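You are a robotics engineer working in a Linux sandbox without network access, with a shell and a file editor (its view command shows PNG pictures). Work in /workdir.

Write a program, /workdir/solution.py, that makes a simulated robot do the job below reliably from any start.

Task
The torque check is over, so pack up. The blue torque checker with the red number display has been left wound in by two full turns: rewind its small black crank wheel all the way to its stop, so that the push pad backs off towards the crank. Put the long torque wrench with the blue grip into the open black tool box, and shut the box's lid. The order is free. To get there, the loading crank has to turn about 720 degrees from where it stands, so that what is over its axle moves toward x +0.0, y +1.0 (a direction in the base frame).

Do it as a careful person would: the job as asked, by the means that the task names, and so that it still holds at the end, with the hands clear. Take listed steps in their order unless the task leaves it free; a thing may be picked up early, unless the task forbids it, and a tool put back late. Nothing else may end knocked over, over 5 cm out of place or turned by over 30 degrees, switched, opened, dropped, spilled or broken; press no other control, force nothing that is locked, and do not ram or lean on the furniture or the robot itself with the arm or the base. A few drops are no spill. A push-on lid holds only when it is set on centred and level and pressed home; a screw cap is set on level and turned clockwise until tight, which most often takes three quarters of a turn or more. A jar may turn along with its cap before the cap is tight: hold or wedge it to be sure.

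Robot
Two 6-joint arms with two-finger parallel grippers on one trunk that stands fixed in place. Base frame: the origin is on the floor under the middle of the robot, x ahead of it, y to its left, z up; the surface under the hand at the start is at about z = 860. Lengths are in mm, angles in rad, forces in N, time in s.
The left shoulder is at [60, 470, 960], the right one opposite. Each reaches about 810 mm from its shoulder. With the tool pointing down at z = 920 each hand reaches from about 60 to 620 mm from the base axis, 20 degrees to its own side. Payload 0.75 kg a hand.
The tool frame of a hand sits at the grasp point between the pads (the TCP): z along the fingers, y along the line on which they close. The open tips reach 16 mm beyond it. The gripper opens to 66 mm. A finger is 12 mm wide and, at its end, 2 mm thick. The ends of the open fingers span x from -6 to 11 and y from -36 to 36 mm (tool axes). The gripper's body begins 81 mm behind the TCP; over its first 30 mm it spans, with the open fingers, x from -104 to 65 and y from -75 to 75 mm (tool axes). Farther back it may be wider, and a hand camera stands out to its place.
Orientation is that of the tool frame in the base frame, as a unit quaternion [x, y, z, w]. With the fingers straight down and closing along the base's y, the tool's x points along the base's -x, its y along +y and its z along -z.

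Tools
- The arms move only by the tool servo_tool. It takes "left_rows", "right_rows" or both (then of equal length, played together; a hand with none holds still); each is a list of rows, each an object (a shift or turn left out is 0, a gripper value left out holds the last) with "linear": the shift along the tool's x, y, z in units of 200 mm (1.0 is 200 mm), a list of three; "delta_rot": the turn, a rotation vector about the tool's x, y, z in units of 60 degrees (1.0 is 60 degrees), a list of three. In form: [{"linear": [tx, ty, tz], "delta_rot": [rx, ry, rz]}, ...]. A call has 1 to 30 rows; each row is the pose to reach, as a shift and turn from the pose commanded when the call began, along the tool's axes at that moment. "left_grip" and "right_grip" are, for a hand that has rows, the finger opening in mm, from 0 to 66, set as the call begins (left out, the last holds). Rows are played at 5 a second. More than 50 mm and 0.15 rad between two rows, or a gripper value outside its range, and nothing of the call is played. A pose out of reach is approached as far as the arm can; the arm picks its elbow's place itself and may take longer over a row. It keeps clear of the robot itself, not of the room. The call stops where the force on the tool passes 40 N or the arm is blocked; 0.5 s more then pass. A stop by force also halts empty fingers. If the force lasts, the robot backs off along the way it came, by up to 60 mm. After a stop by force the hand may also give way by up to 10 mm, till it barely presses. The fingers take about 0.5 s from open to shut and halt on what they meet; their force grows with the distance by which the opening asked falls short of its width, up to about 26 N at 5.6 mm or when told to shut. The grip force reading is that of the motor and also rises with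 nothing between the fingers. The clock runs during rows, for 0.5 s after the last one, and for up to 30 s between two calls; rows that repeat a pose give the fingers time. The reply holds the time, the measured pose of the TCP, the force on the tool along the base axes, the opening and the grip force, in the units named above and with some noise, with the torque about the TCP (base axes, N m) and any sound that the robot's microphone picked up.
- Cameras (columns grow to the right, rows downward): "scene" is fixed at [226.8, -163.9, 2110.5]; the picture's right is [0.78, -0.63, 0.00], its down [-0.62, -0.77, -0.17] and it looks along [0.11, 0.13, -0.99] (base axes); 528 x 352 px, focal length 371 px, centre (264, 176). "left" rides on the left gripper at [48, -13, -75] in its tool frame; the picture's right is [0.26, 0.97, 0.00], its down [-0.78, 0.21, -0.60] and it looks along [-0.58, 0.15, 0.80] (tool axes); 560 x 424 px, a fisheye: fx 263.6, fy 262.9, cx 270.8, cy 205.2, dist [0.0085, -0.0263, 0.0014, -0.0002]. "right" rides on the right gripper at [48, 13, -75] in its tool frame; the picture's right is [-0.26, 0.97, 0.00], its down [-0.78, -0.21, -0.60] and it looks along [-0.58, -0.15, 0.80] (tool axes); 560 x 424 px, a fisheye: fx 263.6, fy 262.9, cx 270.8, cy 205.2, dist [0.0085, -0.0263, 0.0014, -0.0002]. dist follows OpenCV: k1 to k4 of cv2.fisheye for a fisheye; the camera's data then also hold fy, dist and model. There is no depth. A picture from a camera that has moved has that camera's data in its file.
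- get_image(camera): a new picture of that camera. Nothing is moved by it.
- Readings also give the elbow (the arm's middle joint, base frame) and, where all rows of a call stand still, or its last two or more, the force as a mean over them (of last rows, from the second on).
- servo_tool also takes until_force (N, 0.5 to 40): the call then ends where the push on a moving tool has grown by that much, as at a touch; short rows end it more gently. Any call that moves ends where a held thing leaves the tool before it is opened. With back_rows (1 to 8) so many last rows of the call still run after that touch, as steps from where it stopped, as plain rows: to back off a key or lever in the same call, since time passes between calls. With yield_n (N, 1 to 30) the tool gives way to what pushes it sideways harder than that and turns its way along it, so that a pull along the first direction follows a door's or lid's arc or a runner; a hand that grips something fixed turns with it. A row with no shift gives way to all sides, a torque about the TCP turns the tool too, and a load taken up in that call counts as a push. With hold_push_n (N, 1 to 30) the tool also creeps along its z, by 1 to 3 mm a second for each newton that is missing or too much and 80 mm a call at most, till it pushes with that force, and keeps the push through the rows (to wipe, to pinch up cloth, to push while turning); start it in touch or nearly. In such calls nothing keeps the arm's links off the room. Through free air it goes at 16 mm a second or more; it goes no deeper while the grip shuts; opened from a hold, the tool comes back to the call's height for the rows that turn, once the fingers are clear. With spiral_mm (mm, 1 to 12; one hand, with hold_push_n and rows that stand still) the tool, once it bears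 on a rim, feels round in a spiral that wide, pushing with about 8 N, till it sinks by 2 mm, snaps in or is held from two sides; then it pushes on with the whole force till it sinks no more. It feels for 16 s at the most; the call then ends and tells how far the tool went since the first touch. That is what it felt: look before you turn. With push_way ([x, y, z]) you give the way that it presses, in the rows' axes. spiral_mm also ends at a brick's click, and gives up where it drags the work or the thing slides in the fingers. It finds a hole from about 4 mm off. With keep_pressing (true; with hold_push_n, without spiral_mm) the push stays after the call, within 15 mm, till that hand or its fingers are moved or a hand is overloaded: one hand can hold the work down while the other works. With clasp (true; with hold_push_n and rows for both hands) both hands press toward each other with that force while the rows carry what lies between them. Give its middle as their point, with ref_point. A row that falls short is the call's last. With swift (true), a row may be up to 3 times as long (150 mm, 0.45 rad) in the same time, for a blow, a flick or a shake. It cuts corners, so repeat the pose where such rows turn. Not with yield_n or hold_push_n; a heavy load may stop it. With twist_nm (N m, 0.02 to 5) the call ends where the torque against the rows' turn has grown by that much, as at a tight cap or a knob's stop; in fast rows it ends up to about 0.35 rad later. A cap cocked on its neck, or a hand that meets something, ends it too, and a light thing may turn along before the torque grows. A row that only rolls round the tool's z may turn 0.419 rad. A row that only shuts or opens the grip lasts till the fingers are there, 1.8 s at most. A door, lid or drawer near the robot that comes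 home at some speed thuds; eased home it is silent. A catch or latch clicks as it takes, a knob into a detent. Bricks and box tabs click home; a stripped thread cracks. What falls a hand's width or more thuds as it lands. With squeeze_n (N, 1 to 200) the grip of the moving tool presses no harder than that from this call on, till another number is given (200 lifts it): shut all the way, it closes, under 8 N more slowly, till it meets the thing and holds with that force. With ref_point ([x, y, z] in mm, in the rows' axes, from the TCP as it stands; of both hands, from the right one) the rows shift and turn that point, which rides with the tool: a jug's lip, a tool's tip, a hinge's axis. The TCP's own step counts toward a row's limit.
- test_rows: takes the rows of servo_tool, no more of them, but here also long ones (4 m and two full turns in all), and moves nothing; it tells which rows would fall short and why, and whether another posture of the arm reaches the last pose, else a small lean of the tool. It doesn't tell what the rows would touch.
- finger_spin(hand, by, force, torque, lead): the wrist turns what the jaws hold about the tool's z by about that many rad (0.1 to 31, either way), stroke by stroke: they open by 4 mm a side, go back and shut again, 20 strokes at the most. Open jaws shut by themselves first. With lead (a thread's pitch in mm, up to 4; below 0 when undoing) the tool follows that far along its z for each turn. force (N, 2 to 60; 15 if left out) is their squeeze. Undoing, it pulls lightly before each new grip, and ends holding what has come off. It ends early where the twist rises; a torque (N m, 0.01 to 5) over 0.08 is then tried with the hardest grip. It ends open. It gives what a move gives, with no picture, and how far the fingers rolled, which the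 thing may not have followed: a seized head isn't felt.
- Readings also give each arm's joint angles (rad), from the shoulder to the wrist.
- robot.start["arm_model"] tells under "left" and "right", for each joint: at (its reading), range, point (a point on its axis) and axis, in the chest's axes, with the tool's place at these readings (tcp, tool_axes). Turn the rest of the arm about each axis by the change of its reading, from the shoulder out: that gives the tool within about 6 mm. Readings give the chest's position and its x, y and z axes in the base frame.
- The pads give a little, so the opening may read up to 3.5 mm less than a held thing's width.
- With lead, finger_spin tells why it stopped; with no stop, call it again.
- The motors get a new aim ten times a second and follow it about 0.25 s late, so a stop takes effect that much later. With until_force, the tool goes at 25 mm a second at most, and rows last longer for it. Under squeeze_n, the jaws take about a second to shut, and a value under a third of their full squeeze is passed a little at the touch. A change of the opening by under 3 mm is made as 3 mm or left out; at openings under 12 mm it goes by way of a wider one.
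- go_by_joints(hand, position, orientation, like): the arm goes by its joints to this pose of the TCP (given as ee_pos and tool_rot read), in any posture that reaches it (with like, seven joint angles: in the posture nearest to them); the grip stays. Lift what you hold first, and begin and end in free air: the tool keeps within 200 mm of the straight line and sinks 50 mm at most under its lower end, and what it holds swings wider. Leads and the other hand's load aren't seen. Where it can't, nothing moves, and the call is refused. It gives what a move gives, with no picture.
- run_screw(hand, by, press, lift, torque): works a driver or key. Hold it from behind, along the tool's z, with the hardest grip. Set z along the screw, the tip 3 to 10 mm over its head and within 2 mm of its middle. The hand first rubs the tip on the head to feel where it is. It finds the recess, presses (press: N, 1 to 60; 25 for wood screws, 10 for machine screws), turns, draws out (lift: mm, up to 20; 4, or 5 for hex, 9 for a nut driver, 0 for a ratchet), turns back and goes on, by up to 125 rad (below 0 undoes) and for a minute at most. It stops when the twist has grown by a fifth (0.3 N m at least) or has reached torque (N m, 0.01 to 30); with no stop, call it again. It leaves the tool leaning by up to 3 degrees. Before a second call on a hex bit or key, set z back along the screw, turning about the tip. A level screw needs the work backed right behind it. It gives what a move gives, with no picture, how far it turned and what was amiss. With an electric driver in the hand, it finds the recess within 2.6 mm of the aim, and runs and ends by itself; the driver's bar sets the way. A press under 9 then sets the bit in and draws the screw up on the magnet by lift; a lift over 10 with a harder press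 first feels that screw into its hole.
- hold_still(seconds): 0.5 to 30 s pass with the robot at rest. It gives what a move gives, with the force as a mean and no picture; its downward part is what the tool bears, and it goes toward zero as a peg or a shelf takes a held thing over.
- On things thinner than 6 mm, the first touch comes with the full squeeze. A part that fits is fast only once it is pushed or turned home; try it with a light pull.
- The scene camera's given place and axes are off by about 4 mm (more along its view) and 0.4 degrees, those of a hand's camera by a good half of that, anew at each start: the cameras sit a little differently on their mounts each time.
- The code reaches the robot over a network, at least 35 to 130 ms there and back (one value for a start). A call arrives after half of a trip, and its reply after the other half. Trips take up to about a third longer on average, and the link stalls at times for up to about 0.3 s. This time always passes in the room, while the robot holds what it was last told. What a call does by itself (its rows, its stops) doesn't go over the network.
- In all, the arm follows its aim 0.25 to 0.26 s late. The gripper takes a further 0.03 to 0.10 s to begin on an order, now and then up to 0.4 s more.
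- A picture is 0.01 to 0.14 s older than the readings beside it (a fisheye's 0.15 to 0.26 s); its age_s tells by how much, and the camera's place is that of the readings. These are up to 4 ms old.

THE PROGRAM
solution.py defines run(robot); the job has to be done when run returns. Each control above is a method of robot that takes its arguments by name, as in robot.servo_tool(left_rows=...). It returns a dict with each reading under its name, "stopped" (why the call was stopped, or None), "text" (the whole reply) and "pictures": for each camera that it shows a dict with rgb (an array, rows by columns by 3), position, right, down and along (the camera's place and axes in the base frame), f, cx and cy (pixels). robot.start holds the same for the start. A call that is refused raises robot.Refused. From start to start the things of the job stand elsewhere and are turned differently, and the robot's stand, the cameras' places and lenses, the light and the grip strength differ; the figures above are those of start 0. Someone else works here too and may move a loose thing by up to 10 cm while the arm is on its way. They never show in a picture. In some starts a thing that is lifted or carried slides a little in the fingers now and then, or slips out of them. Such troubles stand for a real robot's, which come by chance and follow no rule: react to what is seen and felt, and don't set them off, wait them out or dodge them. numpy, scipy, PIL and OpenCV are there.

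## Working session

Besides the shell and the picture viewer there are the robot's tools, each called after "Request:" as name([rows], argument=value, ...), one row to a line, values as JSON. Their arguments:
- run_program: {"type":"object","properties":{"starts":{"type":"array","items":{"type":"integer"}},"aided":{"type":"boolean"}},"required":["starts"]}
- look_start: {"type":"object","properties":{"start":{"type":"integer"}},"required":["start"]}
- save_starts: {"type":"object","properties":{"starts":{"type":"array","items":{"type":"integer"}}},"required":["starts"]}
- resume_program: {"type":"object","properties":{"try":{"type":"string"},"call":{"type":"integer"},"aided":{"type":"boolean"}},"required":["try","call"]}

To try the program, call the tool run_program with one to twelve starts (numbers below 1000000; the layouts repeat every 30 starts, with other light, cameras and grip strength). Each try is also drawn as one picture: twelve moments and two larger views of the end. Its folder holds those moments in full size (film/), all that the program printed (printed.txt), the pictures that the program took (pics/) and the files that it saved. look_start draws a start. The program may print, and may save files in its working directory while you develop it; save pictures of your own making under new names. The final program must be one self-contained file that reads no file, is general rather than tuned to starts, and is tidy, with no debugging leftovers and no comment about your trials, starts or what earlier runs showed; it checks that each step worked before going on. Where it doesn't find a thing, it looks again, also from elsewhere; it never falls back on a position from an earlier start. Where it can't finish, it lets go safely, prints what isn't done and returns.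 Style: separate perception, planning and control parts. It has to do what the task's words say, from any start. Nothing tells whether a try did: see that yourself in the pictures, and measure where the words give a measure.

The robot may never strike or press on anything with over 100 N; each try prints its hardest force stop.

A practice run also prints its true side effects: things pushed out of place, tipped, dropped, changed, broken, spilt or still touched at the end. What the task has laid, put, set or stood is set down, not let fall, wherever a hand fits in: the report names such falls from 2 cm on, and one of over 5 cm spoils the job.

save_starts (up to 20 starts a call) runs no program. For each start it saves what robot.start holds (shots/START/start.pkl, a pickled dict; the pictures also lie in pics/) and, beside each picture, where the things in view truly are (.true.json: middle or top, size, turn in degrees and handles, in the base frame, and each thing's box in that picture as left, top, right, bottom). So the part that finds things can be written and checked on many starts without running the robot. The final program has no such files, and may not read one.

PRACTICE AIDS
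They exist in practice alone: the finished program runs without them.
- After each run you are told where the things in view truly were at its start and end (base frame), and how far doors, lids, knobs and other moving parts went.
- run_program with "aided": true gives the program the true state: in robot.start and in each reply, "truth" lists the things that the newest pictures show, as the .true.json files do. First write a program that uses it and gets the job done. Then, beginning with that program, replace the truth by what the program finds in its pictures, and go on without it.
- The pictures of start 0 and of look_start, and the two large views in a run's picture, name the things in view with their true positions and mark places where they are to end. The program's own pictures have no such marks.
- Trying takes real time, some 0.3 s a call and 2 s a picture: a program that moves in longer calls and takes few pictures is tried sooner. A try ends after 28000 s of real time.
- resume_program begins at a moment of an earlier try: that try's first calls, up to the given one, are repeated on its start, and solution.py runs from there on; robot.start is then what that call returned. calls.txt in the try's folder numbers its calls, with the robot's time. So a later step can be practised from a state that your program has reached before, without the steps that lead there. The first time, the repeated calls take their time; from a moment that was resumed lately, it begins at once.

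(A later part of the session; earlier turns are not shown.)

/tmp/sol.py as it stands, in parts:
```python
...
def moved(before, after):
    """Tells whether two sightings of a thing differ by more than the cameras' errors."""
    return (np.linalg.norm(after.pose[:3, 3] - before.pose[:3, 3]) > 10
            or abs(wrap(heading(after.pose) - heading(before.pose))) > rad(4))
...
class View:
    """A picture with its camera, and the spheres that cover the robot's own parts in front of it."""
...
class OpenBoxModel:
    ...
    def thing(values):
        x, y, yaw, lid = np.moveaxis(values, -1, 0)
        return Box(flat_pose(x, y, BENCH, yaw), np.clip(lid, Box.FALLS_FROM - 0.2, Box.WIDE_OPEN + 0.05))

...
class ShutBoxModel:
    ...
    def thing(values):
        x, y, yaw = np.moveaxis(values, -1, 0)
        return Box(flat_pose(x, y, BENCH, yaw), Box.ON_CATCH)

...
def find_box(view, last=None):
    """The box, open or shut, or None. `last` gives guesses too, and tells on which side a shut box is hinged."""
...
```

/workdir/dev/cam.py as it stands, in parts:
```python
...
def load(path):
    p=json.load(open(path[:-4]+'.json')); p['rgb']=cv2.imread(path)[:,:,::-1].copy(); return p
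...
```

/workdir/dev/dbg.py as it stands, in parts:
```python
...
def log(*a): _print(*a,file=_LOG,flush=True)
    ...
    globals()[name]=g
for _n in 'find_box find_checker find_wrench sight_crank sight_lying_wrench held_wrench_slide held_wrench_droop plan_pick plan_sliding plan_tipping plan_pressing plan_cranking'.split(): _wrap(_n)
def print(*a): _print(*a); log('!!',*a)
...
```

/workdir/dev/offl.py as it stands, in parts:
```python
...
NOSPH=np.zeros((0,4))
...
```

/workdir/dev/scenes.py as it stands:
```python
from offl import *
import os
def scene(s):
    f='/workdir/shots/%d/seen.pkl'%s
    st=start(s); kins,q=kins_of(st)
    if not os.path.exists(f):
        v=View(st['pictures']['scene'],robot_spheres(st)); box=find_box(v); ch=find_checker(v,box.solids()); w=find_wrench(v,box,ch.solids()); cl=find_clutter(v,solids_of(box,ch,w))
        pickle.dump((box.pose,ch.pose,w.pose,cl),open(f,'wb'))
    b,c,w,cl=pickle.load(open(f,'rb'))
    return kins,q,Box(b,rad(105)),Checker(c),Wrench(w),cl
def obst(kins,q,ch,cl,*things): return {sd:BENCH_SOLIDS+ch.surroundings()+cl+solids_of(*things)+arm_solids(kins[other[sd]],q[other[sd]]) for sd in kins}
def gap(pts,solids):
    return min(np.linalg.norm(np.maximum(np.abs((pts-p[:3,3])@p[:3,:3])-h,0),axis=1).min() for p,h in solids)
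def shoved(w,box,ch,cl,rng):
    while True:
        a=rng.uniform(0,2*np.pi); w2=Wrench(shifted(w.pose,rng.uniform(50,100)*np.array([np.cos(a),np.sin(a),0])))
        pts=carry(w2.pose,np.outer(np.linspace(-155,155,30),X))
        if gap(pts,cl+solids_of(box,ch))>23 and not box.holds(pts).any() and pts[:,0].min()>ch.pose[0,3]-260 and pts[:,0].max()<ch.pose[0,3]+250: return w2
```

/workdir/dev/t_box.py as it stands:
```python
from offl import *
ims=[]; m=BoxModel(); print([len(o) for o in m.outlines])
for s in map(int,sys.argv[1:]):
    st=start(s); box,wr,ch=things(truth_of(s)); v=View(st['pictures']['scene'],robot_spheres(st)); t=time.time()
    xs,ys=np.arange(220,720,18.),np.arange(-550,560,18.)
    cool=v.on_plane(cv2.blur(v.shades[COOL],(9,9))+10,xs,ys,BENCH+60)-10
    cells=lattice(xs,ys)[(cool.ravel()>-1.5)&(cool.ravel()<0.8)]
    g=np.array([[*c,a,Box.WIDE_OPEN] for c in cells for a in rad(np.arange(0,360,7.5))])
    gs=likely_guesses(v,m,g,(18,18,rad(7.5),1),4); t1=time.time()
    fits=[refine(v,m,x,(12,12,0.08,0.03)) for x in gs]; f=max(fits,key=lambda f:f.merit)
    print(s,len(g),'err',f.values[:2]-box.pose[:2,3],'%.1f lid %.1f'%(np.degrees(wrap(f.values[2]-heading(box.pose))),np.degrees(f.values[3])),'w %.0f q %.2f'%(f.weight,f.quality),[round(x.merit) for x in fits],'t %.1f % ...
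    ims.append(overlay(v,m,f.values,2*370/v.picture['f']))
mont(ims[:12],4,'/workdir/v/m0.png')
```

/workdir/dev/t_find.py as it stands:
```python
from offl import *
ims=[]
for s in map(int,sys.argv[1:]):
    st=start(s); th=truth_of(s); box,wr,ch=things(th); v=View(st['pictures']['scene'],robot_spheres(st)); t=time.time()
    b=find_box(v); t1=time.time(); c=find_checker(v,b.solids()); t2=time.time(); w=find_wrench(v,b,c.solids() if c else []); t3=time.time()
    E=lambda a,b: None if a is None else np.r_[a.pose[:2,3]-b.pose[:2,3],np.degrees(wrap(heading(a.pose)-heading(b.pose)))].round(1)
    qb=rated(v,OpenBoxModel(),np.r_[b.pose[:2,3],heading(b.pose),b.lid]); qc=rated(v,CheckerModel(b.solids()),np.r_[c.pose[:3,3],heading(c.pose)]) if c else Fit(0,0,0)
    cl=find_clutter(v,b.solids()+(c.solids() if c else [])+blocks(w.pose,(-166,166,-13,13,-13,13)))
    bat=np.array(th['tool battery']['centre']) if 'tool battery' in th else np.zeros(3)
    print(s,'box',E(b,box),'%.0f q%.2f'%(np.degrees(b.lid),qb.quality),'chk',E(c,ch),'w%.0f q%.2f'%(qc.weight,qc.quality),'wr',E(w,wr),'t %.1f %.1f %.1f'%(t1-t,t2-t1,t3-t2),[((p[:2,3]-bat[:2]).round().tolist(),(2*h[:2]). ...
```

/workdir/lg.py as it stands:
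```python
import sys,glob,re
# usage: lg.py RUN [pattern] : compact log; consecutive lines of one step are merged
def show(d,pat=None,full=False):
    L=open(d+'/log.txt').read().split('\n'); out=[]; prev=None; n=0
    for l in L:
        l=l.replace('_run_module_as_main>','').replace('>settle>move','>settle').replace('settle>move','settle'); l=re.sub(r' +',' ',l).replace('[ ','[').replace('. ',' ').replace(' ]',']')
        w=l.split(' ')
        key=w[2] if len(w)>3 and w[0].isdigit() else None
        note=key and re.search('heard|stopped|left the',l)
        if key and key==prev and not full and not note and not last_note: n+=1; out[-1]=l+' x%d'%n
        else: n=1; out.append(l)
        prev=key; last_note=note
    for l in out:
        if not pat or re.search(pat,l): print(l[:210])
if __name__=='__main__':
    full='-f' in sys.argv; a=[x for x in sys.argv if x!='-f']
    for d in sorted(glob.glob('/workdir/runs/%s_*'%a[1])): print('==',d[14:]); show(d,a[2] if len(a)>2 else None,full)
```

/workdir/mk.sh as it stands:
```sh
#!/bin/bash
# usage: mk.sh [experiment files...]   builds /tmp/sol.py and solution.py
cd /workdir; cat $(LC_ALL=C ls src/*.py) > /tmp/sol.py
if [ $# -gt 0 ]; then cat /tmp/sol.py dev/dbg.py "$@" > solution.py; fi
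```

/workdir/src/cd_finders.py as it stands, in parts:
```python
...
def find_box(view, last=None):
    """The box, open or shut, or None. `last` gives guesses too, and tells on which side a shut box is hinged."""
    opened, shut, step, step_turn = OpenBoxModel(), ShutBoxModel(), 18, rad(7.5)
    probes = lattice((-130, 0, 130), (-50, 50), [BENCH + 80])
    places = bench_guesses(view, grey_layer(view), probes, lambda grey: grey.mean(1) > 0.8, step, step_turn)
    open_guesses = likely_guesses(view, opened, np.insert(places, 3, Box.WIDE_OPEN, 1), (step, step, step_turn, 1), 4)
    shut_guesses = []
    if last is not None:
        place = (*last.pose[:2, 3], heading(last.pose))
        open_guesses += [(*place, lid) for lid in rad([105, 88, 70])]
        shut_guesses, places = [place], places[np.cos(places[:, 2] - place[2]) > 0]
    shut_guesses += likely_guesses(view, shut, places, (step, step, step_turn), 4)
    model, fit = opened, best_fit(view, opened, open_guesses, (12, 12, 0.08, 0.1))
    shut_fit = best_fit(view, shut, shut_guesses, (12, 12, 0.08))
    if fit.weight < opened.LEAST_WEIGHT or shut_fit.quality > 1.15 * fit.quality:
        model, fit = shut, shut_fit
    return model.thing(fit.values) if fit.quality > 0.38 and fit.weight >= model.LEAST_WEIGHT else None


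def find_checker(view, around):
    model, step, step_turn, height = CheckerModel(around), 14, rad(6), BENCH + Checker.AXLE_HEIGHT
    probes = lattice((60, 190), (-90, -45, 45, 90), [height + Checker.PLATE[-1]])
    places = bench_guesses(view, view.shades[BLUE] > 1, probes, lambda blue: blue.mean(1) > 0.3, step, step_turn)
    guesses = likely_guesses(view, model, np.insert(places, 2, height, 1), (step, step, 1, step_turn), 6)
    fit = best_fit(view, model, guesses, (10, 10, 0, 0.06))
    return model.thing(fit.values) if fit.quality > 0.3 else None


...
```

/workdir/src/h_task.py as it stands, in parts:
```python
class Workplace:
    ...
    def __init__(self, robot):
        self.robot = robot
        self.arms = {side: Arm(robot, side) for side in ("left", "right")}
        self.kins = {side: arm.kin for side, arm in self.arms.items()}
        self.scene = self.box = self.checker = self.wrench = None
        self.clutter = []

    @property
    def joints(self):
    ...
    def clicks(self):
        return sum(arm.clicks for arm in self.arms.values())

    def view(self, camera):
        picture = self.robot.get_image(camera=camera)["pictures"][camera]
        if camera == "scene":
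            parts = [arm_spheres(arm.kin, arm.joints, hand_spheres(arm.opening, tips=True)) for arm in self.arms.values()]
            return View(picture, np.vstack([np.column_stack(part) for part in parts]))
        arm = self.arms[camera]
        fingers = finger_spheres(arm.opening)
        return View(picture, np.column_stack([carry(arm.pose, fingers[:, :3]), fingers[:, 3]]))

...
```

```bash
cd /workdir; cat dev/x_lid.py | head -50; grep -l "lid" runs/00*/printed.txt runs/01[0-3]*/printed.txt | head -20; grep -n "runs/" dev/t_box.py dev/t_find.py dev/t_[abcd].py | cut -c1-250
```

```text
KNOWN={}
def things(rep):
    KNOWN.update(truth(rep)); th=KNOWN
    lid=th['tool box lid']; c=np.array(th['tool box']['centre'])
    box=Box(flat_pose(c[0],c[1],BENCH,rad(th['tool box']['yaw'])),rad(lid['now']))
    w=th['torque wrench']; wr=Wrench(flat_pose(*w['centre'],rad(w['yaw'])))
    return box,wr,Checker(frame(th['loading crank']['pivot']))
def run(robot):
    arms={s:Arm(robot,s) for s in('left','right')}; kins={s:a.kin for s,a in arms.items()}
    home={s:a.pose for s,a in arms.items()}
    other={'left':'right','right':'left'}
    box,wr,ch=things(robot.start)
    fixed={sd:ch.solids()+ch.surroundings()+arm_solids(kins[other[sd]],arms[other[sd]].joints) for sd in kins}
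    sol={sd:fixed[sd]+box.solids() for sd in kins}
    def rep(A,tag):
        things(A.reading); w=KNOWN['torque wrench']
        log(tag,'t',A.reading['time_s'],'p',A.pose[:3,3],'lag',A.pose[:3,3]-A.commanded[:3,3],'o',A.opening,'F',A.force,'W',w['centre'],w['yaw'],w['tilt'],w['foot_top_z'],'lid',KNOWN['tool box lid']['now'],KNOWN['tool box']['centre'][:2],extra(A.reading))
    if abs(wr.pose[1,3]+419)<3:
        A=arms['right']; A.grip(46)
        for off in (-45,-25,25,45):
            box,wr,ch=things(A.reading)
            P=wr.pose@wrench_grasp(off,0,0,0)
            A.travel(shifted(P,60*Z),hand_spheres(46,True),sol['right']); A.settle(shifted(P,5*Z),10); A.grip(0); rep(A,'off %d shut'%off)
            A.move(shifted(P,70*Z),10); rep(A,'  up'); A.grip(0,200,8); rep(A,'  wait'); A.move(shifted(P,5*Z),8); A.grip(46); A.move(shifted(P,60*Z))
        box,wr,ch=things(A.reading)
    side,g=plan_pick(kins,wr,box,sol); A=arms[side]; A.grip(46)
    A.travel(shifted(wr.pose@g,LOOK_HEIGHT*Z),hand_spheres(46,True),sol[side]); rep(A,'hover'); robot.get_image(camera=side); robot.get_image(camera='scene')
    box,wr,ch=things(A.reading); P=wr.pose@g
    A.settle(shifted(P,40*Z)); robot.get_image(camera=side)
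    A.move(shifted(P,2*Z),8); rep(A,'down'); A.grip(0); rep(A,'shut'); inh=np.linalg.inv(g)
    A.settle(shifted(P,LOOK_HEIGHT*Z),15); rep(A,'up'); robot.get_image(camera=side); robot.get_image(camera='scene')
    _,path=plan_placing(A.kin,box,inh,sol[side],A.joints)
    A.travel(path[0],np.vstack([hand_spheres(16,True),wrench_spheres(inh)]),sol[side]); rep(A,'over'); robot.get_image(camera=side); robot.get_image(camera='scene')
    for p in path[1:-1]: A.move(p,10); rep(A,' lower')
    robot.get_image(camera=side); robot.get_image(camera='scene')
    for h in (15,5,-3,-10): A.move(shifted(path[-1],h*Z),5); rep(A,' low %d'%h)
    A.grip(30); rep(A,'open')
    A.follow([q for a,b in zip(path[:0:-1],path[-2::-1]) for q in pose_line(a,b,15)]); rep(A,'out'); robot.get_image(camera=side)
    A.travel(home[side],hand_spheres(30,True),sol[side]); rep(A,'home'); robot.get_image(camera='scene')
    box,wr,ch=things(A.reading)
    push=plan_push(kins,box,fixed)
    if push is None or push.rating<14:
        pull=plan_pull(kins,box,fixed,rad(62)); A=arms[pull.side]; ps=pull.poses(box); A.grip(PINCH_OPENING)
        A.travel(backed_off(ps[0],PINCH_GAP),hand_spheres(PINCH_OPENING,True),fixed[pull.side]+box.solids()); rep(A,'prepinch'); robot.get_image(camera=pull.side)
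        A.settle(ps[0],12); rep(A,'at'); A.grip(0,8); rep(A,'pinched')
        for k in range(1,16,5): A.follow(ps[k:k+5]); rep(A,' pull %.0f'%np.degrees(pull.angles[k+4]))
        A.grip(PINCH_OPENING); rep(A,'released'); A.move(backed_off(ps[-1],PINCH_GAP),12); rep(A,'back')
        box,wr,ch=things(A.reading)
        A.travel(home[pull.side],hand_spheres(PINCH_OPENING,True),fixed[pull.side]+box.solids()); rep(A,'home'); robot.get_image(camera='scene')
        box,wr,ch=things(A.reading)
runs/002_start0/printed.txt
runs/007_start5/printed.txt
runs/009_start0/printed.txt
runs/010_start0/printed.txt
runs/011_start0/printed.txt
runs/011_start1/printed.txt
runs/012_start9/printed.txt
runs/013_start6/printed.txt
runs/013_start7/printed.txt
dev/t_a.py:7:        m=re.search(r'find_box \[\s*([-\d.]+)\s+([-\d.]+)\s+860\.\s*\] ([-\d.]+)',open('/workdir/runs/'+run+'/log.txt').read()); val=tuple(map(float,m.groups()))
dev/t_a.py:8:    SH.append((sorted(glob.glob('/workdir/runs/'+run+'/pics/*_scene.png'))[-1],val))
dev/t_d.py:4:for s,f in ((9,sorted(glob.glob('/workdir/runs/012_start9/pics/*scene.png'))[-1]),(9,None),(15,None),(8,None),(12,None),(6,None)):
dev/t_d.py:14:v=View(load('/workdir/runs/012_start9/pics/'+sorted(os.listdir('/workdir/runs/012_start9/pics'))[0].replace('left.json','scene.png')),NOSPH)
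dev/t_d.py:15:print([f for f in sorted(os.listdir('/workdir/runs/012_start9/pics')) if 'png' in f][:10])
```

```bash
cd /workdir; cat dev/t_a.py; ls runs; for r in runs/003* runs/004* runs/005* runs/006* runs/007* runs/008*; do echo $r $(ls $r/pics/*scene.png | wc -l) $(grep -o " lid [0-9.]*" $r/log.txt 2>/dev/null | uniq | tr '\n' ' ' | cut -c1-200); done
```

```text
from offl import *
from cam import warp
import glob,re
SH=[]
for run,val in (('011_start0',(454.1,-213.3,-18.1)),('011_start1',(425.8,-65.1,-73.7)),('012_start2',None),('012_start3',None),('012_start4',None),('012_start5',None),('012_start12',None)):
    if val is None:
        m=re.search(r'find_box \[\s*([-\d.]+)\s+([-\d.]+)\s+860\.\s*\] ([-\d.]+)',open('/workdir/runs/'+run+'/log.txt').read()); val=tuple(map(float,m.groups()))
    SH.append((sorted(glob.glob('/workdir/runs/'+run+'/pics/*_scene.png'))[-1],val))
if __name__=='__main__':
    ims=[]
    for f,val in SH:
        R=turn(Z,rad(val[2])); ims.append(gamma(warp(load(f),(val[0],val[1],860+175),R[:,0],-R[:,1],(-240,240),(-140,140),1.0),0.8))
    from cam import grid
    ims.append(grid(np.mean(ims,0).astype(np.uint8),(-240,240),(-140,140),1.0,40))
    mont(ims,3,'/workdir/v/a.png')
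002_start0
003_start1
004_start0
005_start1
005_start7
006_start0
006_start1
007_start0
007_start5
007_start9
008_start10
008_start7
009_start0
010_start0
011_start0
011_start1
012_start12
012_start2
012_start3
012_start4
012_start5
012_start9
013_start4
013_start5
013_start6
013_start7
013_start8
013_start9
014_start6
015_start5
016_start5
017_start11
017_start19
017_start4
017_start5
017_start6
017_start7
018_start31
018_start33
018_start36
018_start37
018_start40
018_start49
019_start37
019_start40
019_start44
019_start49
020_start39
020_start45
020_start47
020_start5
020_start6
020_start7
021_start6
022_start6
023_start6
024_start6
025_start6
026_start6
027_start5
028_start5
029_start5
030_start5
031_start15
031_start18
031_start5
031_start6
031_start8
031_start9
032_start30
032_start31
032_start32
032_start33
032_start34
032_start40
032_start41
032_start42
runs/003_start1 1
runs/004_start0 4
runs/005_start1 1
runs/005_start7 1
runs/006_start0 2
runs/006_start1 2
runs/007_start0 8 lid 105.0 lid 104.8 lid 90.0 lid 75.5 lid 61.2 lid 56.2 lid 33.0 lid 2.2 lid
runs/007_start5 6 lid 105.0 lid 89.8 lid 75.4 lid 61.9 lid 51.9 lid 26.7
runs/007_start9 7 lid 105.0 lid 91.6 lid 76.8 lid 47.9 lid 2.3 lid 1.6 lid
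runs/008_start10 1
runs/008_start7 1
```

```bash
cd /workdir; grep -h "home" runs/007_start*/log.txt | cut -c1-30,150-330; cat > dev/t_half.py <<'E'
from scenes import *
import glob,sol
for s in (0,5,9):
    kins,q,box,ch,w,cl=scene(s)
    for f in sorted(glob.glob('/workdir/runs/007_start%d/pics/*scene.png'%s))[1:]:
        fits=[]; bf=sol.best_fit
        sol.best_fit=lambda *a:(fits.append(bf(*a)),fits[-1])[1]
        r=sol.find_box(View(load(f),NOSPH),box); sol.best_fit=bf
        print(f[14:],r and np.degrees(r.lid).round(),[(round(x.weight),round(x.quality,2)) for x in fits],np.degrees(fits[0].values[3]).round())
E
cd dev; python t_half.py
```

```text
home t 97.4 p [ 299.7 -469.6 1 -216.0] []
home t 128.6 p [ 300.2 -469.9 -288.0] []
home t 172.2 p [ 300.7 -469.6 -286.0] ['stops so far: 1, the hardest at 40 N']
home t 52.0 p [ 301.2 -469.9 1.0, 134.0] ['stops so far: 7, the hardest at 40 N']
home t 46.8 p [ 301.5 -470.5 10, 158.0] []
home t 93.3 p [ 299.1  470.1 18.0] []
007_start0/pics/053_scene.png 105.0 [(140, np.float64(0.71)), (82, np.float64(0.18))] 105.0
007_start0/pics/062_scene.png 105.0 [(140, np.float64(0.71)), (82, np.float64(0.18))] 105.0
007_start0/pics/066_scene.png 105.0 [(140, np.float64(0.65)), (82, np.float64(0.24))] 105.0
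007_start0/pics/071_scene.png 105.0 [(140, np.float64(0.67)), (82, np.float64(0.24))] 105.0
007_start0/pics/084_scene.png 105.0 [(140, np.float64(0.7)), (82, np.float64(0.29))] 105.0
007_start0/pics/106_scene.png 2.0 [(135, np.float64(0.25)), (82, np.float64(0.58))] 88.0
007_start0/pics/132_scene.png 2.0 [(136, np.float64(0.23)), (82, np.float64(0.61))] 96.0
007_start5/pics/008_scene.png 106.0 [(153, np.float64(0.57)), (82, np.float64(0.25))] 106.0
007_start5/pics/019_scene.png 106.0 [(153, np.float64(0.58)), (82, np.float64(0.25))] 106.0
007_start5/pics/025_scene.png 106.0 [(153, np.float64(0.52)), (82, np.float64(0.21))] 106.0
007_start5/pics/031_scene.png 106.0 [(153, np.float64(0.54)), (101, np.float64(0.28))] 106.0
007_start5/pics/045_scene.png 106.0 [(153, np.float64(0.57)), (101, np.float64(0.3))] 106.0
007_start9/pics/007_scene.png 105.0 [(128, np.float64(0.62)), (82, np.float64(0.39))] 105.0
007_start9/pics/017_scene.png 105.0 [(128, np.float64(0.62)), (82, np.float64(0.38))] 105.0
007_start9/pics/023_scene.png 105.0 [(128, np.float64(0.6)), (82, np.float64(0.39))] 105.0
007_start9/pics/029_scene.png 105.0 [(128, np.float64(0.6)), (82, np.float64(0.38))] 105.0
007_start9/pics/043_scene.png 105.0 [(128, np.float64(0.62)), (82, np.float64(0.38))] 105.0
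007_start9/pics/073_scene.png 2.0 [(128, np.float64(0.22)), (82, np.float64(0.55))] 102.0
```

```bash
cd /workdir; python - <<'E'
import re
p='src/cd_finders.py'; s=open(p).read()
old=s[s.index("    if fit.weight < opened.LEAST_WEIGHT or shut_fit.quality > 1.15"):s.index("def find_checker")]
new='''    if fit.weight < opened.LEAST_WEIGHT or shut_fit.quality > 0.85 * fit.quality:
        model, fit = shut, shut_fit
    if fit.weight < model.LEAST_WEIGHT:
        return None
    box = model.thing(fit.values)
    return box if fit.quality > (0.38 if last is None or moved(last, box) else 0.3) else None


'''
s=s.replace(old,new); open(p,'w').write(s)
p='src/h_task.py'; s=open(p).read()
s=s.replace('''        self.clutter = []

''','''        self.clutter, self.clicks_at_rest = [], 0

''',1)
s=s.replace('''        return sum(arm.clicks for arm in self.arms.values())''','''        return self.clicks_at_rest + sum(arm.clicks for arm in self.arms.values())''')
s=s.replace('''        picture = self.robot.get_image(camera=camera)["pictures"][camera]
''','''        reply = self.robot.get_image(camera=camera)
        picture = reply["pictures"][camera]
        self.clicks_at_rest += "click" in reply["text"]
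''')
open(p,'w').write(s)
E
grep -h "L14.5\|L17.9" -A4 runs/0[23]*/log.txt | cut -c1-200; ./mk.sh dev/none.py
```

```text
188 r tip 37 [ 502.   -49.1 1154.1] o0.0 F [16 11 -2] e1.46  W[471, 124, 877] -106/0 p0 B[464, 134] -103 L14.5
  # find_box None w106 q0.31  w81 q0.34 
198 r go_home>travel>travel 27 [ 299.8 -469.6 1162.2] o0.0 F [  2   1 -11] e1.38  W[471, 124, 877] -106/0 p0 B[464, 134] -103 L2.2
  # find_box [469.2 140.1 860. ] -103.9 lid 2 w107 q0.33  w82 q0.41 
  # find_checker [579.1 427.8 915. ] -1.0  w201 q0.57 
```

Request:
run_program(starts=[43,44,46,49,37,71,64,79], aided=true)

```text
start 43: the program ran to its end; ended at 487 s after 253 calls; force stops 0; side effects: none; picture: runs/033_start43/film.png
truly, at the start (base frame, mm): loading crank middle [508.0, 420.0, 919.0], turned to 720.0 degrees (shut 0.0, open 1080.0); torque wrench middle [456.0, -342.0, 873.0], turned 179.0 degrees; tool box middle [411.0, 2.0, 921.0], turned -86.0 degrees; tool box lid middle [585.0, 14.0, 1077.0], turned to 105.0 degrees (shut 0.0, open 105.0); tool battery middle [550.0, -451.0, 892.0], turned -90.0 degrees; torque checker push pad middle [624.0, 420.0, 919.0], slid to -0.0 (shut 0.0, open 26.0); red rag middle [453.0, -701.0, 861.0], its own corners [[324.0, -638.0, 861.0], [386.0, -825.0, 862.0], [575.0, -763.0, 861.0], [513.0, -576.0, 861.0]], 100% lying open
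truly, at the end (base frame, mm): loading crank middle [508.0, 420.0, 919.0], turned to -0.0 degrees (shut 0.0, open 1080.0); torque wrench middle [409.0, 2.0, 877.0], turned -88.0 degrees; tool box middle [411.0, 2.0, 922.0], turned -86.0 degrees; tool box lid middle [410.0, 2.0, 1027.0], turned to -0.0 degrees (shut 0.0, open 105.0); torque checker screw nut middle [568.0, 420.0, 919.0], slid to -0.0 (shut -1.0, open 37.0); tool battery middle [550.0, -451.0, 892.0], turned -90.0 degrees; torque checker push pad middle [600.0, 420.0, 919.0], slid to -0.0 (shut 0.0, open 26.0); red rag middle [453.0, -701.0, 861.0], its own corners [[324.0, -638.0, 861.0], [386.0, -825.0, 862.0], [575.0, -763.0, 861.0], [513.0, -576.0, 861.0]], 100% lying open
truly, parts that move: loading crank turns from 0 (shut) to 1080 (open) degrees: 720 at the start, -0 to 720 on the way, -0 at the end; tool box lid turns from 0 (shut) to 105 (open) degrees: 105 at the start, -0 to 105 on the way, -0 at the end; torque checker push pad slides from 0 (shut) to 26 (open) mm: -0 at the start, -0 to -0 on the way, -0 at the end; thirty millimetre black bolt drawer slides from 0 (shut) to 126 (open) mm: 0 at the start, 0 to 0 on the way, 0 at the end; twelve millimetre black bolt drawer slides from 0 (shut) to 126 (open) mm: 0 at the start, 0 to 0 on the way, 0 at the end; twelve millimetre brass bolt drawer slides from 0 (shut) to 126 (open) mm: 0 at the start, 0 to 0 on the way, 0 at the end; thirty-five millimetre black bolt drawer slides from 0 (shut) to 126 (open) mm: 0 at the start, 0 to 0 on the way, 0 at the end; sixteen millimetre black bolt drawer slides from 0 (shut) to 126 (open) mm: 0 at the start, 0 to 0 on the way, 0 at the end
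All done.

start 44: the program ran to its end; ended at 678 s after 379 calls; force stops 0; side effects: none; picture: runs/033_start44/film.png
truly, at the start (base frame, mm): loading crank middle [508.0, 320.0, 919.0], turned to 720.0 degrees (shut 0.0, open 1080.0); torque wrench middle [461.0, -389.0, 873.0], turned 171.0 degrees; tool box middle [363.0, -80.0, 921.0], turned -90.0 degrees; tool box lid middle [538.0, -80.0, 1077.0], turned to 105.0 degrees (shut 0.0, open 105.0); tool battery middle [498.0, -500.0, 892.0], turned -90.0 degrees; torque checker push pad middle [624.0, 320.0, 919.0], slid to -0.0 (shut 0.0, open 26.0)
truly, at the end (base frame, mm): loading crank middle [508.0, 320.0, 919.0], turned to -0.0 degrees (shut 0.0, open 1080.0); torque wrench middle [354.0, -75.0, 877.0], turned -93.0 degrees; tool box middle [363.0, -80.0, 922.0], turned -90.0 degrees; tool box lid middle [364.0, -80.0, 1031.0], turned to 2.3 degrees (shut 0.0, open 105.0); tool battery middle [498.0, -500.0, 892.0], turned -90.0 degrees; torque checker screw nut middle [568.0, 320.0, 919.0], slid to -0.0 (shut -1.0, open 37.0); torque checker push pad middle [600.0, 320.0, 919.0], slid to -0.0 (shut 0.0, open 26.0)
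truly, parts that move: loading crank turns from 0 (shut) to 1080 (open) degrees: 720 at the start, -0 to 720 on the way, -0 at the end; tool box lid turns from 0 (shut) to 105 (open) degrees: 105 at the start, 2.3 to 105 on the way, 2.3 at the end; torque checker push pad slides from 0 (shut) to 26 (open) mm: -0 at the start, -0 to -0 on the way, -0 at the end; thirty millimetre black bolt drawer slides from 0 (shut) to 126 (open) mm: 0 at the start, 0 to 0 on the way, 0 at the end; twelve millimetre black bolt drawer slides from 0 (shut) to 126 (open) mm: 0 at the start, 0 to 0 on the way, 0 at the end; twelve millimetre brass bolt drawer slides from 0 (shut) to 126 (open) mm: 0 at the start, 0 to 0 on the way, 0 at the end; thirty millimetre stainless bolt drawer slides from 0 (shut) to 126 (open) mm: 0 at the start, 0 to 0 on the way, 0 at the end; thirty-five millimetre black bolt drawer slides from 0 (shut) to 126 (open) mm: 0 at the start, 0 to 0 on the way, 0 at the end
Not done: the lid of the box is not shut and latched

start 46: the program ran to its end; ended at 486 s after 248 calls; force stops 0; side effects: none; picture: runs/033_start46/film.png
truly, at the start (base frame, mm): loading crank middle [508.0, 420.0, 919.0], turned to 720.0 degrees (shut 0.0, open 1080.0); torque wrench middle [497.0, -413.0, 873.0], turned 4.0 degrees; tool box middle [456.0, -112.0, 921.0], turned -35.0 degrees; tool box lid middle [556.0, 31.0, 1077.0], turned to 105.0 degrees (shut 0.0, open 105.0); tool battery middle [550.0, -497.0, 892.0], turned -90.0 degrees; red rag middle [453.0, -701.0, 861.0], its own corners [[324.0, -638.0, 861.0], [386.0, -825.0, 862.0], [575.0, -763.0, 861.0], [513.0, -576.0, 861.0]], 100% lying open; torque checker push pad middle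 [624.0, 420.0, 919.0], slid to -0.0 (shut 0.0, open 26.0)
truly, at the end (base frame, mm): loading crank middle [508.0, 420.0, 919.0], turned to -0.0 degrees (shut 0.0, open 1080.0); tool box middle [456.0, -112.0, 922.0], turned -35.0 degrees; tool box lid middle [455.0, -113.0, 1027.0], turned to -0.0 degrees (shut 0.0, open 105.0); torque checker screw nut middle [568.0, 420.0, 919.0], slid to -0.0 (shut -1.0, open 37.0); tool battery middle [550.0, -497.0, 892.0], turned -90.0 degrees; torque checker push pad middle [600.0, 420.0, 919.0], slid to -0.0 (shut 0.0, open 26.0); red rag middle [453.0, -701.0, 861.0], its own corners [[324.0, -638.0, 861.0], [386.0, -825.0, 862.0], [575.0, -763.0, 861.0], [513.0, -576.0, 861.0]], 100% lying open
truly, parts that move: loading crank turns from 0 (shut) to 1080 (open) degrees: 720 at the start, -0 to 720 on the way, -0 at the end; tool box lid turns from 0 (shut) to 105 (open) degrees: 105 at the start, -0 to 105 on the way, -0 at the end; torque checker push pad slides from 0 (shut) to 26 (open) mm: -0 at the start, -0 to -0 on the way, -0 at the end; thirty-five millimetre black bolt drawer slides from 0 (shut) to 126 (open) mm: 0 at the start, 0 to 0 on the way, 0 at the end; thirty millimetre black bolt drawer slides from 0 (shut) to 126 (open) mm: 0 at the start, 0 to 0 on the way, 0 at the end; sixteen millimetre black bolt drawer slides from 0 (shut) to 126 (open) mm: 0 at the start, 0 to 0 on the way, 0 at the end; twelve millimetre black bolt drawer slides from 0 (shut) to 126 (open) mm: 0 at the start, 0 to 0 on the way, 0 at the end; sixteen millimetre brass bolt drawer slides from 0 (shut) to 126 (open) mm: 0 at the start, 0 to 0 on the way, 0 at the end
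Trouble: the wrench is not where it was
All done.

start 49: the program ran to its end; ended at 633 s after 308 calls; force stops 0; side effects: none; picture: runs/033_start49/film.png
truly, at the start (base frame, mm): loading crank middle [508.0, 420.0, 919.0], turned to 720.0 degrees (shut 0.0, open 1080.0); torque wrench middle [442.0, -371.0, 873.0], turned -5.0 degrees; tool box middle [415.0, -48.0, 921.0], turned -90.0 degrees; tool box lid middle [590.0, -48.0, 1077.0], turned to 105.0 degrees (shut 0.0, open 105.0); tool battery middle [550.0, -468.0, 892.0], turned -90.0 degrees; torque checker push pad middle [624.0, 420.0, 919.0], slid to -0.0 (shut 0.0, open 26.0); red rag middle [453.0, -701.0, 861.0], its own corners [[324.0, -638.0, 861.0], [386.0, -825.0, 862.0], [575.0, -763.0, 861.0], [513.0, -576.0, 861.0]], 100% lying open
truly, at the end (base frame, mm): loading crank middle [508.0, 420.0, 919.0], turned to -0.0 degrees (shut 0.0, open 1080.0); tool box middle [415.0, -48.0, 922.0], turned -90.0 degrees; tool box lid middle [414.0, -48.0, 1027.0], turned to -0.0 degrees (shut 0.0, open 105.0); torque checker screw nut middle [568.0, 420.0, 919.0], slid to -0.0 (shut -1.0, open 37.0); tool battery middle [550.0, -468.0, 892.0], turned -90.0 degrees; torque checker push pad middle [600.0, 420.0, 919.0], slid to -0.0 (shut 0.0, open 26.0); red rag middle [453.0, -701.0, 861.0], its own corners [[324.0, -638.0, 861.0], [386.0, -825.0, 862.0], [575.0, -763.0, 861.0], [513.0, -576.0, 861.0]], 100% lying open
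truly, parts that move: loading crank turns from 0 (shut) to 1080 (open) degrees: 720 at the start, -0 to 720 on the way, -0 at the end; tool box lid turns from 0 (shut) to 105 (open) degrees: 105 at the start, -0 to 105 on the way, -0 at the end; torque checker push pad slides from 0 (shut) to 26 (open) mm: -0 at the start, -0 to -0 on the way, -0 at the end; thirty millimetre black bolt drawer slides from 0 (shut) to 126 (open) mm: 0 at the start, 0 to 0 on the way, 0 at the end; twelve millimetre black bolt drawer slides from 0 (shut) to 126 (open) mm: 0 at the start, 0 to 0 on the way, 0 at the end; thirty-five millimetre black bolt drawer slides from 0 (shut) to 126 (open) mm: 0 at the start, 0 to 0 on the way, 0 at the end; twelve millimetre brass bolt drawer slides from 0 (shut) to 126 (open) mm: 0 at the start, 0 to 0 on the way, 0 at the end; sixteen millimetre black bolt drawer slides from 0 (shut) to 126 (open) mm: 0 at the start, 0 to 0 on the way, 0 at the end
Trouble: the wrench is not where it was
Trouble: the right arm was stopped: stopped in row 5 (right hand): the held thing left the tool; the commanded pose is now the measured one
Trouble: the wrench is not where it was
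Trouble: the wrench is not where it was
All done.

start 37: the program ran to its end; ended at 489 s after 199 calls; force stops 0; side effects: none; picture: runs/033_start37/film.png
truly, at the start (base frame, mm): loading crank middle [508.0, 420.0, 919.0], turned to 720.0 degrees (shut 0.0, open 1080.0); torque wrench middle [465.0, -382.0, 873.0], turned 166.0 degrees; tool box middle [395.0, -60.0, 921.0], turned -97.0 degrees; tool box lid middle [568.0, -81.0, 1077.0], turned to 105.0 degrees (shut 0.0, open 105.0); tool battery middle [550.0, -490.0, 892.0], turned -90.0 degrees; torque checker push pad middle [624.0, 420.0, 919.0], slid to -0.0 (shut 0.0, open 26.0); red rag middle [453.0, -701.0, 861.0], its own corners [[324.0, -638.0, 861.0], [386.0, -825.0, 862.0], [575.0, -763.0, 861.0], [513.0, -576.0, 861.0]], 100% lying open
truly, at the end (base frame, mm): loading crank middle [508.0, 420.0, 919.0], turned to -0.0 degrees (shut 0.0, open 1080.0); torque wrench middle [465.0, -382.0, 873.0], turned 166.0 degrees; tool box middle [395.0, -60.0, 921.0], turned -97.0 degrees; tool box lid middle [568.0, -81.0, 1077.0], turned to 105.0 degrees (shut 0.0, open 105.0); torque checker screw nut middle [568.0, 420.0, 919.0], slid to -0.0 (shut -1.0, open 37.0); tool battery middle [550.0, -490.0, 892.0], turned -90.0 degrees; torque checker push pad middle [600.0, 420.0, 919.0], slid to -0.0 (shut 0.0, open 26.0); red rag middle [453.0, -701.0, 861.0], its own corners [[324.0, -638.0, 861.0], [386.0, -825.0, 862.0], [575.0, -763.0, 861.0], [513.0, -576.0, 861.0]], 100% lying open
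truly, parts that move: loading crank turns from 0 (shut) to 1080 (open) degrees: 720 at the start, -0 to 720 on the way, -0 at the end; tool box lid turns from 0 (shut) to 105 (open) degrees: 105 at the start, 105 to 105 on the way, 105 at the end; torque checker push pad slides from 0 (shut) to 26 (open) mm: -0 at the start, -0 to -0 on the way, -0 at the end; thirty millimetre black bolt drawer slides from 0 (shut) to 126 (open) mm: 0 at the start, 0 to 0 on the way, 0 at the end; thirty-five millimetre black bolt drawer slides from 0 (shut) to 126 (open) mm: 0 at the start, 0 to 0 on the way, 0 at the end; twelve millimetre black bolt drawer slides from 0 (shut) to 126 (open) mm: 0 at the start, 0 to 0 on the way, 0 at the end; sixteen millimetre black bolt drawer slides from 0 (shut) to 126 (open) mm: 0 at the start, 0 to 0 on the way, 0 at the end; twelve millimetre brass bolt drawer slides from 0 (shut) to 126 (open) mm: 0 at the start, 0 to 0 on the way, 0 at the end
Trouble: the wrench is not where it was
Trouble: the wrench is not where it was
Trouble: the wrench is not where it was
Trouble: the wrench is not where it was
Trouble: the wrench is not where it was
Trouble: the wrench is not where it was
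Trouble: the wrench is not where it was
Trouble: the wrench is not where it was
Trouble: the wrench is not where it was
Trouble: the wrench is not where it was
Trouble: the wrench is not where it was
Trouble: the wrench is not where it was
Not done: the wrench is not laid in the box; the lid of the box is not shut and latched

start 71: the program ran to its end; ended at 475 s after 235 calls; force stops 0; side effects: none; picture: runs/033_start71/film.png
truly, at the start (base frame, mm): loading crank middle [458.0, 420.0, 919.0], turned to 720.0 degrees (shut 0.0, open 1080.0); torque wrench middle [399.0, -293.0, 873.0], turned 100.0 degrees; tool box middle [319.0, 112.0, 921.0], turned 89.0 degrees; tool box lid middle [144.0, 114.0, 1077.0], turned to 105.0 degrees (shut 0.0, open 105.0); torque checker push pad middle [574.0, 420.0, 919.0], slid to -0.0 (shut 0.0, open 26.0); tool battery middle [500.0, -308.0, 892.0], turned -90.0 degrees; red rag middle [403.0, -701.0, 861.0], its own corners [[274.0, -638.0, 861.0], [336.0, -825.0, 862.0], [525.0, -763.0, 861.0], [463.0, -576.0, 861.0]], 100% lying open
truly, at the end (base frame, mm): loading crank middle [458.0, 420.0, 919.0], turned to 0.0 degrees (shut 0.0, open 1080.0); tool box middle [319.0, 112.0, 922.0], turned 89.0 degrees; tool box lid middle [320.0, 112.0, 1027.0], turned to -0.0 degrees (shut 0.0, open 105.0); torque checker screw nut middle [519.0, 420.0, 919.0], slid to 0.0 (shut -1.0, open 37.0); torque checker push pad middle [550.0, 420.0, 919.0], slid to -0.0 (shut 0.0, open 26.0); tool battery middle [500.0, -308.0, 892.0], turned -90.0 degrees; red rag middle [403.0, -701.0, 861.0], its own corners [[274.0, -638.0, 861.0], [336.0, -825.0, 862.0], [525.0, -763.0, 861.0], [463.0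, -576.0, 861.0]], 100% lying open
truly, parts that move: loading crank turns from 0 (shut) to 1080 (open) degrees: 720 at the start, -0 to 720 on the way, 0 at the end; tool box lid turns from 0 (shut) to 105 (open) degrees: 105 at the start, -0 to 105 on the way, -0 at the end; torque checker push pad slides from 0 (shut) to 26 (open) mm: -0 at the start, -0 to -0 on the way, -0 at the end; battery charger power switch turns from 0 (shut) to 90 (open) degrees: 0 at the start, 0 to 0 on the way, 0 at the end; thirty millimetre black bolt drawer slides from 0 (shut) to 126 (open) mm: 0 at the start, 0 to 0 on the way, 0 at the end; twelve millimetre black bolt drawer slides from 0 (shut) to 126 (open) mm: 0 at the start, 0 to 0 on the way, 0 at the end; twelve millimetre brass bolt drawer slides from 0 (shut) to 126 (open) mm: 0 at the start, 0 to 0 on the way, 0 at the end; thirty millimetre stainless bolt drawer slides from 0 (shut) to 126 (open) mm: 0 at the start, 0 to 0 on the way, 0 at the end
All done.

start 64: the program ran to its end; ended at 524 s after 262 calls; force stops 1, the hardest at 40 N; side effects: none; picture: runs/033_start64/film.png
truly, at the start (base frame, mm): loading crank middle [558.0, 270.0, 919.0], turned to 720.0 degrees (shut 0.0, open 1080.0); torque wrench middle [472.0, -353.0, 873.0], turned 179.0 degrees; tool box middle [440.0, 9.0, 921.0], turned 91.0 degrees; tool box lid middle [265.0, 6.0, 1077.0], turned to 105.0 degrees (shut 0.0, open 105.0); tool battery middle [600.0, -476.0, 892.0], turned -90.0 degrees
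truly, at the end (base frame, mm): loading crank middle [558.0, 270.0, 919.0], turned to -0.0 degrees (shut 0.0, open 1080.0); torque wrench middle [431.0, 0.0, 877.0], turned -89.0 degrees; tool box middle [440.0, 9.0, 922.0], turned 91.0 degrees; tool box lid middle [441.0, 9.0, 1027.0], turned to -0.0 degrees (shut 0.0, open 105.0); tool battery middle [600.0, -476.0, 892.0], turned -90.0 degrees
truly, parts that move: loading crank turns from 0 (shut) to 1080 (open) degrees: 720 at the start, -0 to 720.4 on the way, -0 at the end; tool box lid turns from 0 (shut) to 105 (open) degrees: 105 at the start, -0 to 105 on the way, -0 at the end; battery charger power switch turns from 0 (shut) to 90 (open) degrees: 0 at the start, 0 to 0 on the way, 0 at the end; torque checker push pad slides from 0 (shut) to 26 (open) mm: -0 at the start, -0 to -0 on the way, -0 at the end; torque checker screw nut slides from -1 (shut) to 37 (open) mm: 8.5 at the start, -0 to 8.5 on the way, -0 at the end
All done.

start 79: the program ran to its end; ended at 461 s after 237 calls; force stops 0; side effects: none; picture: runs/033_start79/film.png
truly, at the start (base frame, mm): loading crank middle [508.0, 420.0, 919.0], turned to 720.0 degrees (shut 0.0, open 1080.0); torque wrench middle [442.0, -371.0, 873.0], turned -5.0 degrees; tool box middle [415.0, -48.0, 921.0], turned -90.0 degrees; tool box lid middle [590.0, -48.0, 1077.0], turned to 105.0 degrees (shut 0.0, open 105.0); tool battery middle [550.0, -468.0, 892.0], turned -90.0 degrees; torque checker push pad middle [624.0, 420.0, 919.0], slid to -0.0 (shut 0.0, open 26.0); red rag middle [453.0, -701.0, 861.0], its own corners [[324.0, -638.0, 861.0], [386.0, -825.0, 862.0], [575.0, -763.0, 861.0], [513.0, -576.0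, 861.0]], 100% lying open
truly, at the end (base frame, mm): loading crank middle [508.0, 420.0, 919.0], turned to 0.0 degrees (shut 0.0, open 1080.0); tool box middle [415.0, -48.0, 922.0], turned -90.0 degrees; tool box lid middle [414.0, -48.0, 1027.0], turned to -0.0 degrees (shut 0.0, open 105.0); torque checker screw nut middle [569.0, 420.0, 919.0], slid to 0.0 (shut -1.0, open 37.0); tool battery middle [550.0, -468.0, 892.0], turned -90.0 degrees; torque checker push pad middle [600.0, 420.0, 919.0], slid to -0.0 (shut 0.0, open 26.0); red rag middle [453.0, -701.0, 861.0], its own corners [[324.0, -638.0, 861.0], [386.0, -825.0, 862.0], [575.0, -763.0, 861.0], [513.0, -576.0, 861.0]], 100% lying open
truly, parts that move: loading crank turns from 0 (shut) to 1080 (open) degrees: 720 at the start, -0 to 720 on the way, 0 at the end; tool box lid turns from 0 (shut) to 105 (open) degrees: 105 at the start, -0 to 105 on the way, -0 at the end; torque checker push pad slides from 0 (shut) to 26 (open) mm: -0 at the start, -0 to -0 on the way, -0 at the end; thirty millimetre black bolt drawer slides from 0 (shut) to 126 (open) mm: 0 at the start, 0 to 0 on the way, 0 at the end; thirty-five millimetre black bolt drawer slides from 0 (shut) to 126 (open) mm: 0 at the start, 0 to 0 on the way, 0 at the end; twelve millimetre black bolt drawer slides from 0 (shut) to 126 (open) mm: 0 at the start, 0 to 0 on the way, 0 at the end; sixteen millimetre black bolt drawer slides from 0 (shut) to 126 (open) mm: 0 at the start, 0 to 0 on the way, 0 at the end; twelve millimetre brass bolt drawer slides from 0 (shut) to 126 (open) mm: 0 at the start, 0 to 0 on the way, 0 at the end
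All done.
```

```bash
cd /workdir; python - <<'E'
import lg
print('=== 44'); 
L=open('runs/033_start44/log.txt').read().split('\n')
i=[k for k,l in enumerate(L) if 'plan_pressing' in l]
import re
for l in L[i[0]-2:i[1]+1]: print(re.sub(r' +',' ',l)[:190])
print('=== 37')
L=open('runs/033_start37/log.txt').read().split('\n')
for l in L[:28]: print(re.sub(r' +',' ',l)[:190])
print('=== 64'); lg.show('runs/033_start64','stopped|!!')
E
```

```text
=== 44
 # find_box [652.2 403.3 860. ] -93.0 lid 2 w67 q0.31 w78 q0.42 
 # find_checker [513.4 327. 915. ] -0.3 w113 q0.49 
 # plan_pressing 23 left [[574.0, 409.0, 1090.0], [574.0, 409.0, 1052.0]] z[ 0.3 -0.1 -0.9]
158 l press>reach_for>grip 4 [ 300.2 470.2 1158.1] o0.0 F [ 0 -2 0] e1.39 W[354, -75, 877] -93/0 p0 B[363, -80] -90 L2.3
166 l reach_for>travel>travel 31 [ 574.9 408.1 1089.9] o0.0 F [-20 3 -8] e0.84 W[354, -75, 877] -93/0 p0 B[363, -80] -90 L2.3
 # find_box None w35 q0.26 w82 q0.37 
170 l press>move 7 [ 576.1 406.5 1061.1] o0.0 F [10 -1 8] e0.92 W[354, -75, 877] -93/0 p0 B[363, -80] -90 L2.3
172 l press 3 [ 574.8 407.2 1059.2] o0.0 F [24 -3 8] e0.95 W[354, -75, 877] -93/0 p0 B[363, -80] -90 L2.3
172 l press 1 [ 575.3 408.4 1056.2] o0.0 F [24 -2 8] e0.96 W[354, -75, 877] -93/0 p0 B[363, -80] -90 L2.3
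173 l press 1 [ 574.9 408.9 1051.4] o0.0 F [23 -3 7] e0.98 W[354, -75, 877] -93/0 p0 B[363, -80] -90 L2.3
174 l press 1 [ 574.9 409. 1046.9] o0.0 F [23 -2 7] e1.00 W[354, -75, 877] -93/0 p0 B[363, -80] -90 L2.3
175 l press 1 [ 574.9 409.6 1044.2] o0.0 F [21 -3 5] e1.01 W[354, -75, 877] -93/0 p0 B[363, -80] -90 L2.3
176 l press 1 [ 574.2 410.1 1038.9] o0.0 F [23 -1 7] e1.03 W[354, -75, 877] -93/0 p0 B[363, -80] -90 L2.3
176 l press 1 [ 574.1 409.7 1034.8] o0.0 F [22 -1 6] e1.05 W[354, -75, 877] -93/0 p0 B[363, -80] -90 L2.3
177 l press 1 [ 574.6 409.7 1033.2] o0.0 F [22 -1 6] e1.05 W[354, -75, 877] -93/0 p0 B[363, -80] -90 L2.3
178 l press 1 [ 573.8 409.5 1027.8] o0.0 F [24 -1 6] e1.07 W[354, -75, 877] -93/0 p0 B[363, -80] -90 L2.3
179 l press 1 [ 574. 409.4 1024.8] o0.0 F [22 -2 5] e1.08 W[354, -75, 877] -93/0 p0 B[363, -80] -90 L2.3
180 l press 1 [ 573.4 409.1 1020.8] o0.0 F [21 -2 5] e1.09 C0.0 peg[115.1 -82. 47.6]
181 l press 1 [ 573.5 408.8 1018.2] o0.0 F [20 -2 6] e1.10 C0.0 peg[114.7 -81.8 44.8]
181 l press 1 [ 573.6 408.9 1015. ] o0.0 F [20 -1 5] e1.11 C0.0 peg[113.8 -82.3 41.5]
182 l press 1 [ 573.3 409. 1011.2] o0.0 F [18 -1 5] e1.13 C0.0 peg[112.3 -83.1 37.9]
183 l press 1 [ 573.5 408.8 1008.7] o0.0 F [17 -1 4] e1.14 C0.0 peg[111.7 -83.1 35.6]
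184 l press 1 [ 573.5 408.7 1005.6] o0.0 F [16 -1 5] e1.15 C0.0 peg[110.8 -83.3 32.4]
185 l press 1 [ 573.5 408.8 1002.2] o0.0 F [16 -2 5] e1.16 C0.0 peg[109.8 -83.9 29. ]
189 l press>move 20 [ 574.8 410.8 1088.8] o0.0 F [-21 2 -11] e0.84 W[354, -75, 877] -93/0 p0 B[363, -80] -90 L2.3
196 l go_home>travel>travel 30 [ 298.9 471.2 1159.5] o0.0 F [11 -1 8] e1.39 W[354, -75, 877] -93/0 p0 B[363, -80] -90 L2.3
 # find_box [652.2 405. 860. ] -92.9 lid 2 w67 q0.31 w77 q0.42 
 # find_checker [513.2 326.7 915. ] -0.3 w115 q0.49 
 # plan_pressing 23 left [[574.0, 411.0, 1090.0], [574.0, 411.0, 1052.0]] z[ 0.3 -0.1 -0.9]
=== 37
 # find_box [406.5 -52.6 860. ] -97.0 lid 106 w104 q0.69 w82 q0.25 
 # find_checker [537.6 430.8 915. ] -0.8 w240 q0.61 
 # find_wrench [ 472.9 -376.3 873. ] 164.8 w82 q0.53 w0 q0.00 
 # plan_pick 22 right z[-0.28 -0.08 -0.96] x[ 1. -0. -0.3]
10 r take>approach>grip 4 [ 300.5 -469.8 1158. ] o50.0 F [0 0 1] e1.39 W[465, -382, 873] 166/0 p0 B[395, -60] -97 L105.0
12 r approach>travel>travel 9 [ 467.6 -377.2 986.4] o50.0 F [2 0 7] e1.59 W[465, -382, 873] 166/0 p0 B[395, -60] -97 L105.0
 # find_box [406.5 -52.5 860. ] -97.1 lid 106 w104 q0.70 w82 q0.27 
 # find_wrench [ 479.1 -375.1 873. ] 169.8 w34 q0.39 w0 q0.00 
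!! Trouble: the wrench is not where it was
19 r go_home>travel>travel 10 [ 298.5 -469.2 1160.1] o50.0 F [ 0 1 -10] e1.39 W[465, -382, 873] 166/0 p0 B[395, -60] -97 L105.0
 # find_box [406.3 -52.5 860. ] -97.0 lid 106 w104 q0.69 w82 q0.27 
 # find_checker [537.5 430.5 915. ] -0.9 w240 q0.60 
 # find_wrench [ 472.6 -376.4 873. ] 164.9 w82 q0.53 w0 q0.00 
 # plan_pick 22 right z[-0.28 -0.08 -0.96] x[ 1. -0. -0.3]
28 r take>approach>grip 4 [ 297.6 -469.6 1162.8] o50.0 F [ 4 2 -2] e1.39 W[465, -382, 873] 166/0 p0 B[395, -60] -97 L105.0
30 r approach>travel>travel 9 [ 468.2 -377.2 985.9] o50.0 F [2 0 7] e1.59 W[465, -382, 873] 166/0 p0 B[395, -60] -97 L105.0
 # find_box [406.4 -52.7 860. ] -97.1 lid 106 w104 q0.69 w82 q0.27 
 # find_wrench [ 477.3 -374.6 873. ] 169.8 w34 q0.40 w0 q0.00 
!! Trouble: the wrench is not where it was
36 r go_home>travel>travel 9 [ 299.2 -469. 1160.9] o50.0 F [ 0 1 -9] e1.39 W[465, -382, 873] 166/0 p0 B[395, -60] -97 L105.0
 # find_box [406.5 -52.4 860. ] -97.1 lid 106 w104 q0.69 w82 q0.28 
 # find_checker [537.4 429.8 915. ] -0.9 w240 q0.60 
 # find_wrench [ 473.1 -376.7 873. ] 164.9 w82 q0.54 w0 q0.00 
 # plan_pick 22 right z[-0.28 -0.08 -0.96] x[ 1. -0. -0.3]
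45 r take>approach>grip 4 [ 297.7 -469.6 1163.7] o50.0 F [ 4 1 -3] e1.38 W[465, -382, 873] 166/0 p0 B[395, -60] -97 L105.0
48 r approach>travel>travel 9 [ 468.4 -376.8 985.9] o50.0 F [3 0 7] e1.59 W[465, -382, 873] 166/0 p0 B[395, -60] -97 L105.0
 # find_box [406.4 -52.6 860. ] -97.1 lid 106 w104 q0.70 w82 q0.28 
 # find_wrench [ 477.4 -374.3 873. ] 169.9 w34 q0.38 w0 q0.00 
=== 64
450 l stroke>drive 3 [564.9 299.5 957.9] o13.3 F [4 -1 1] e1.09 C695.4 peg[21.9 39.7 38.5] stopped in row 3 (left hand): the force on the tool passed its limit at 40 N (the readings
!! All done.
```

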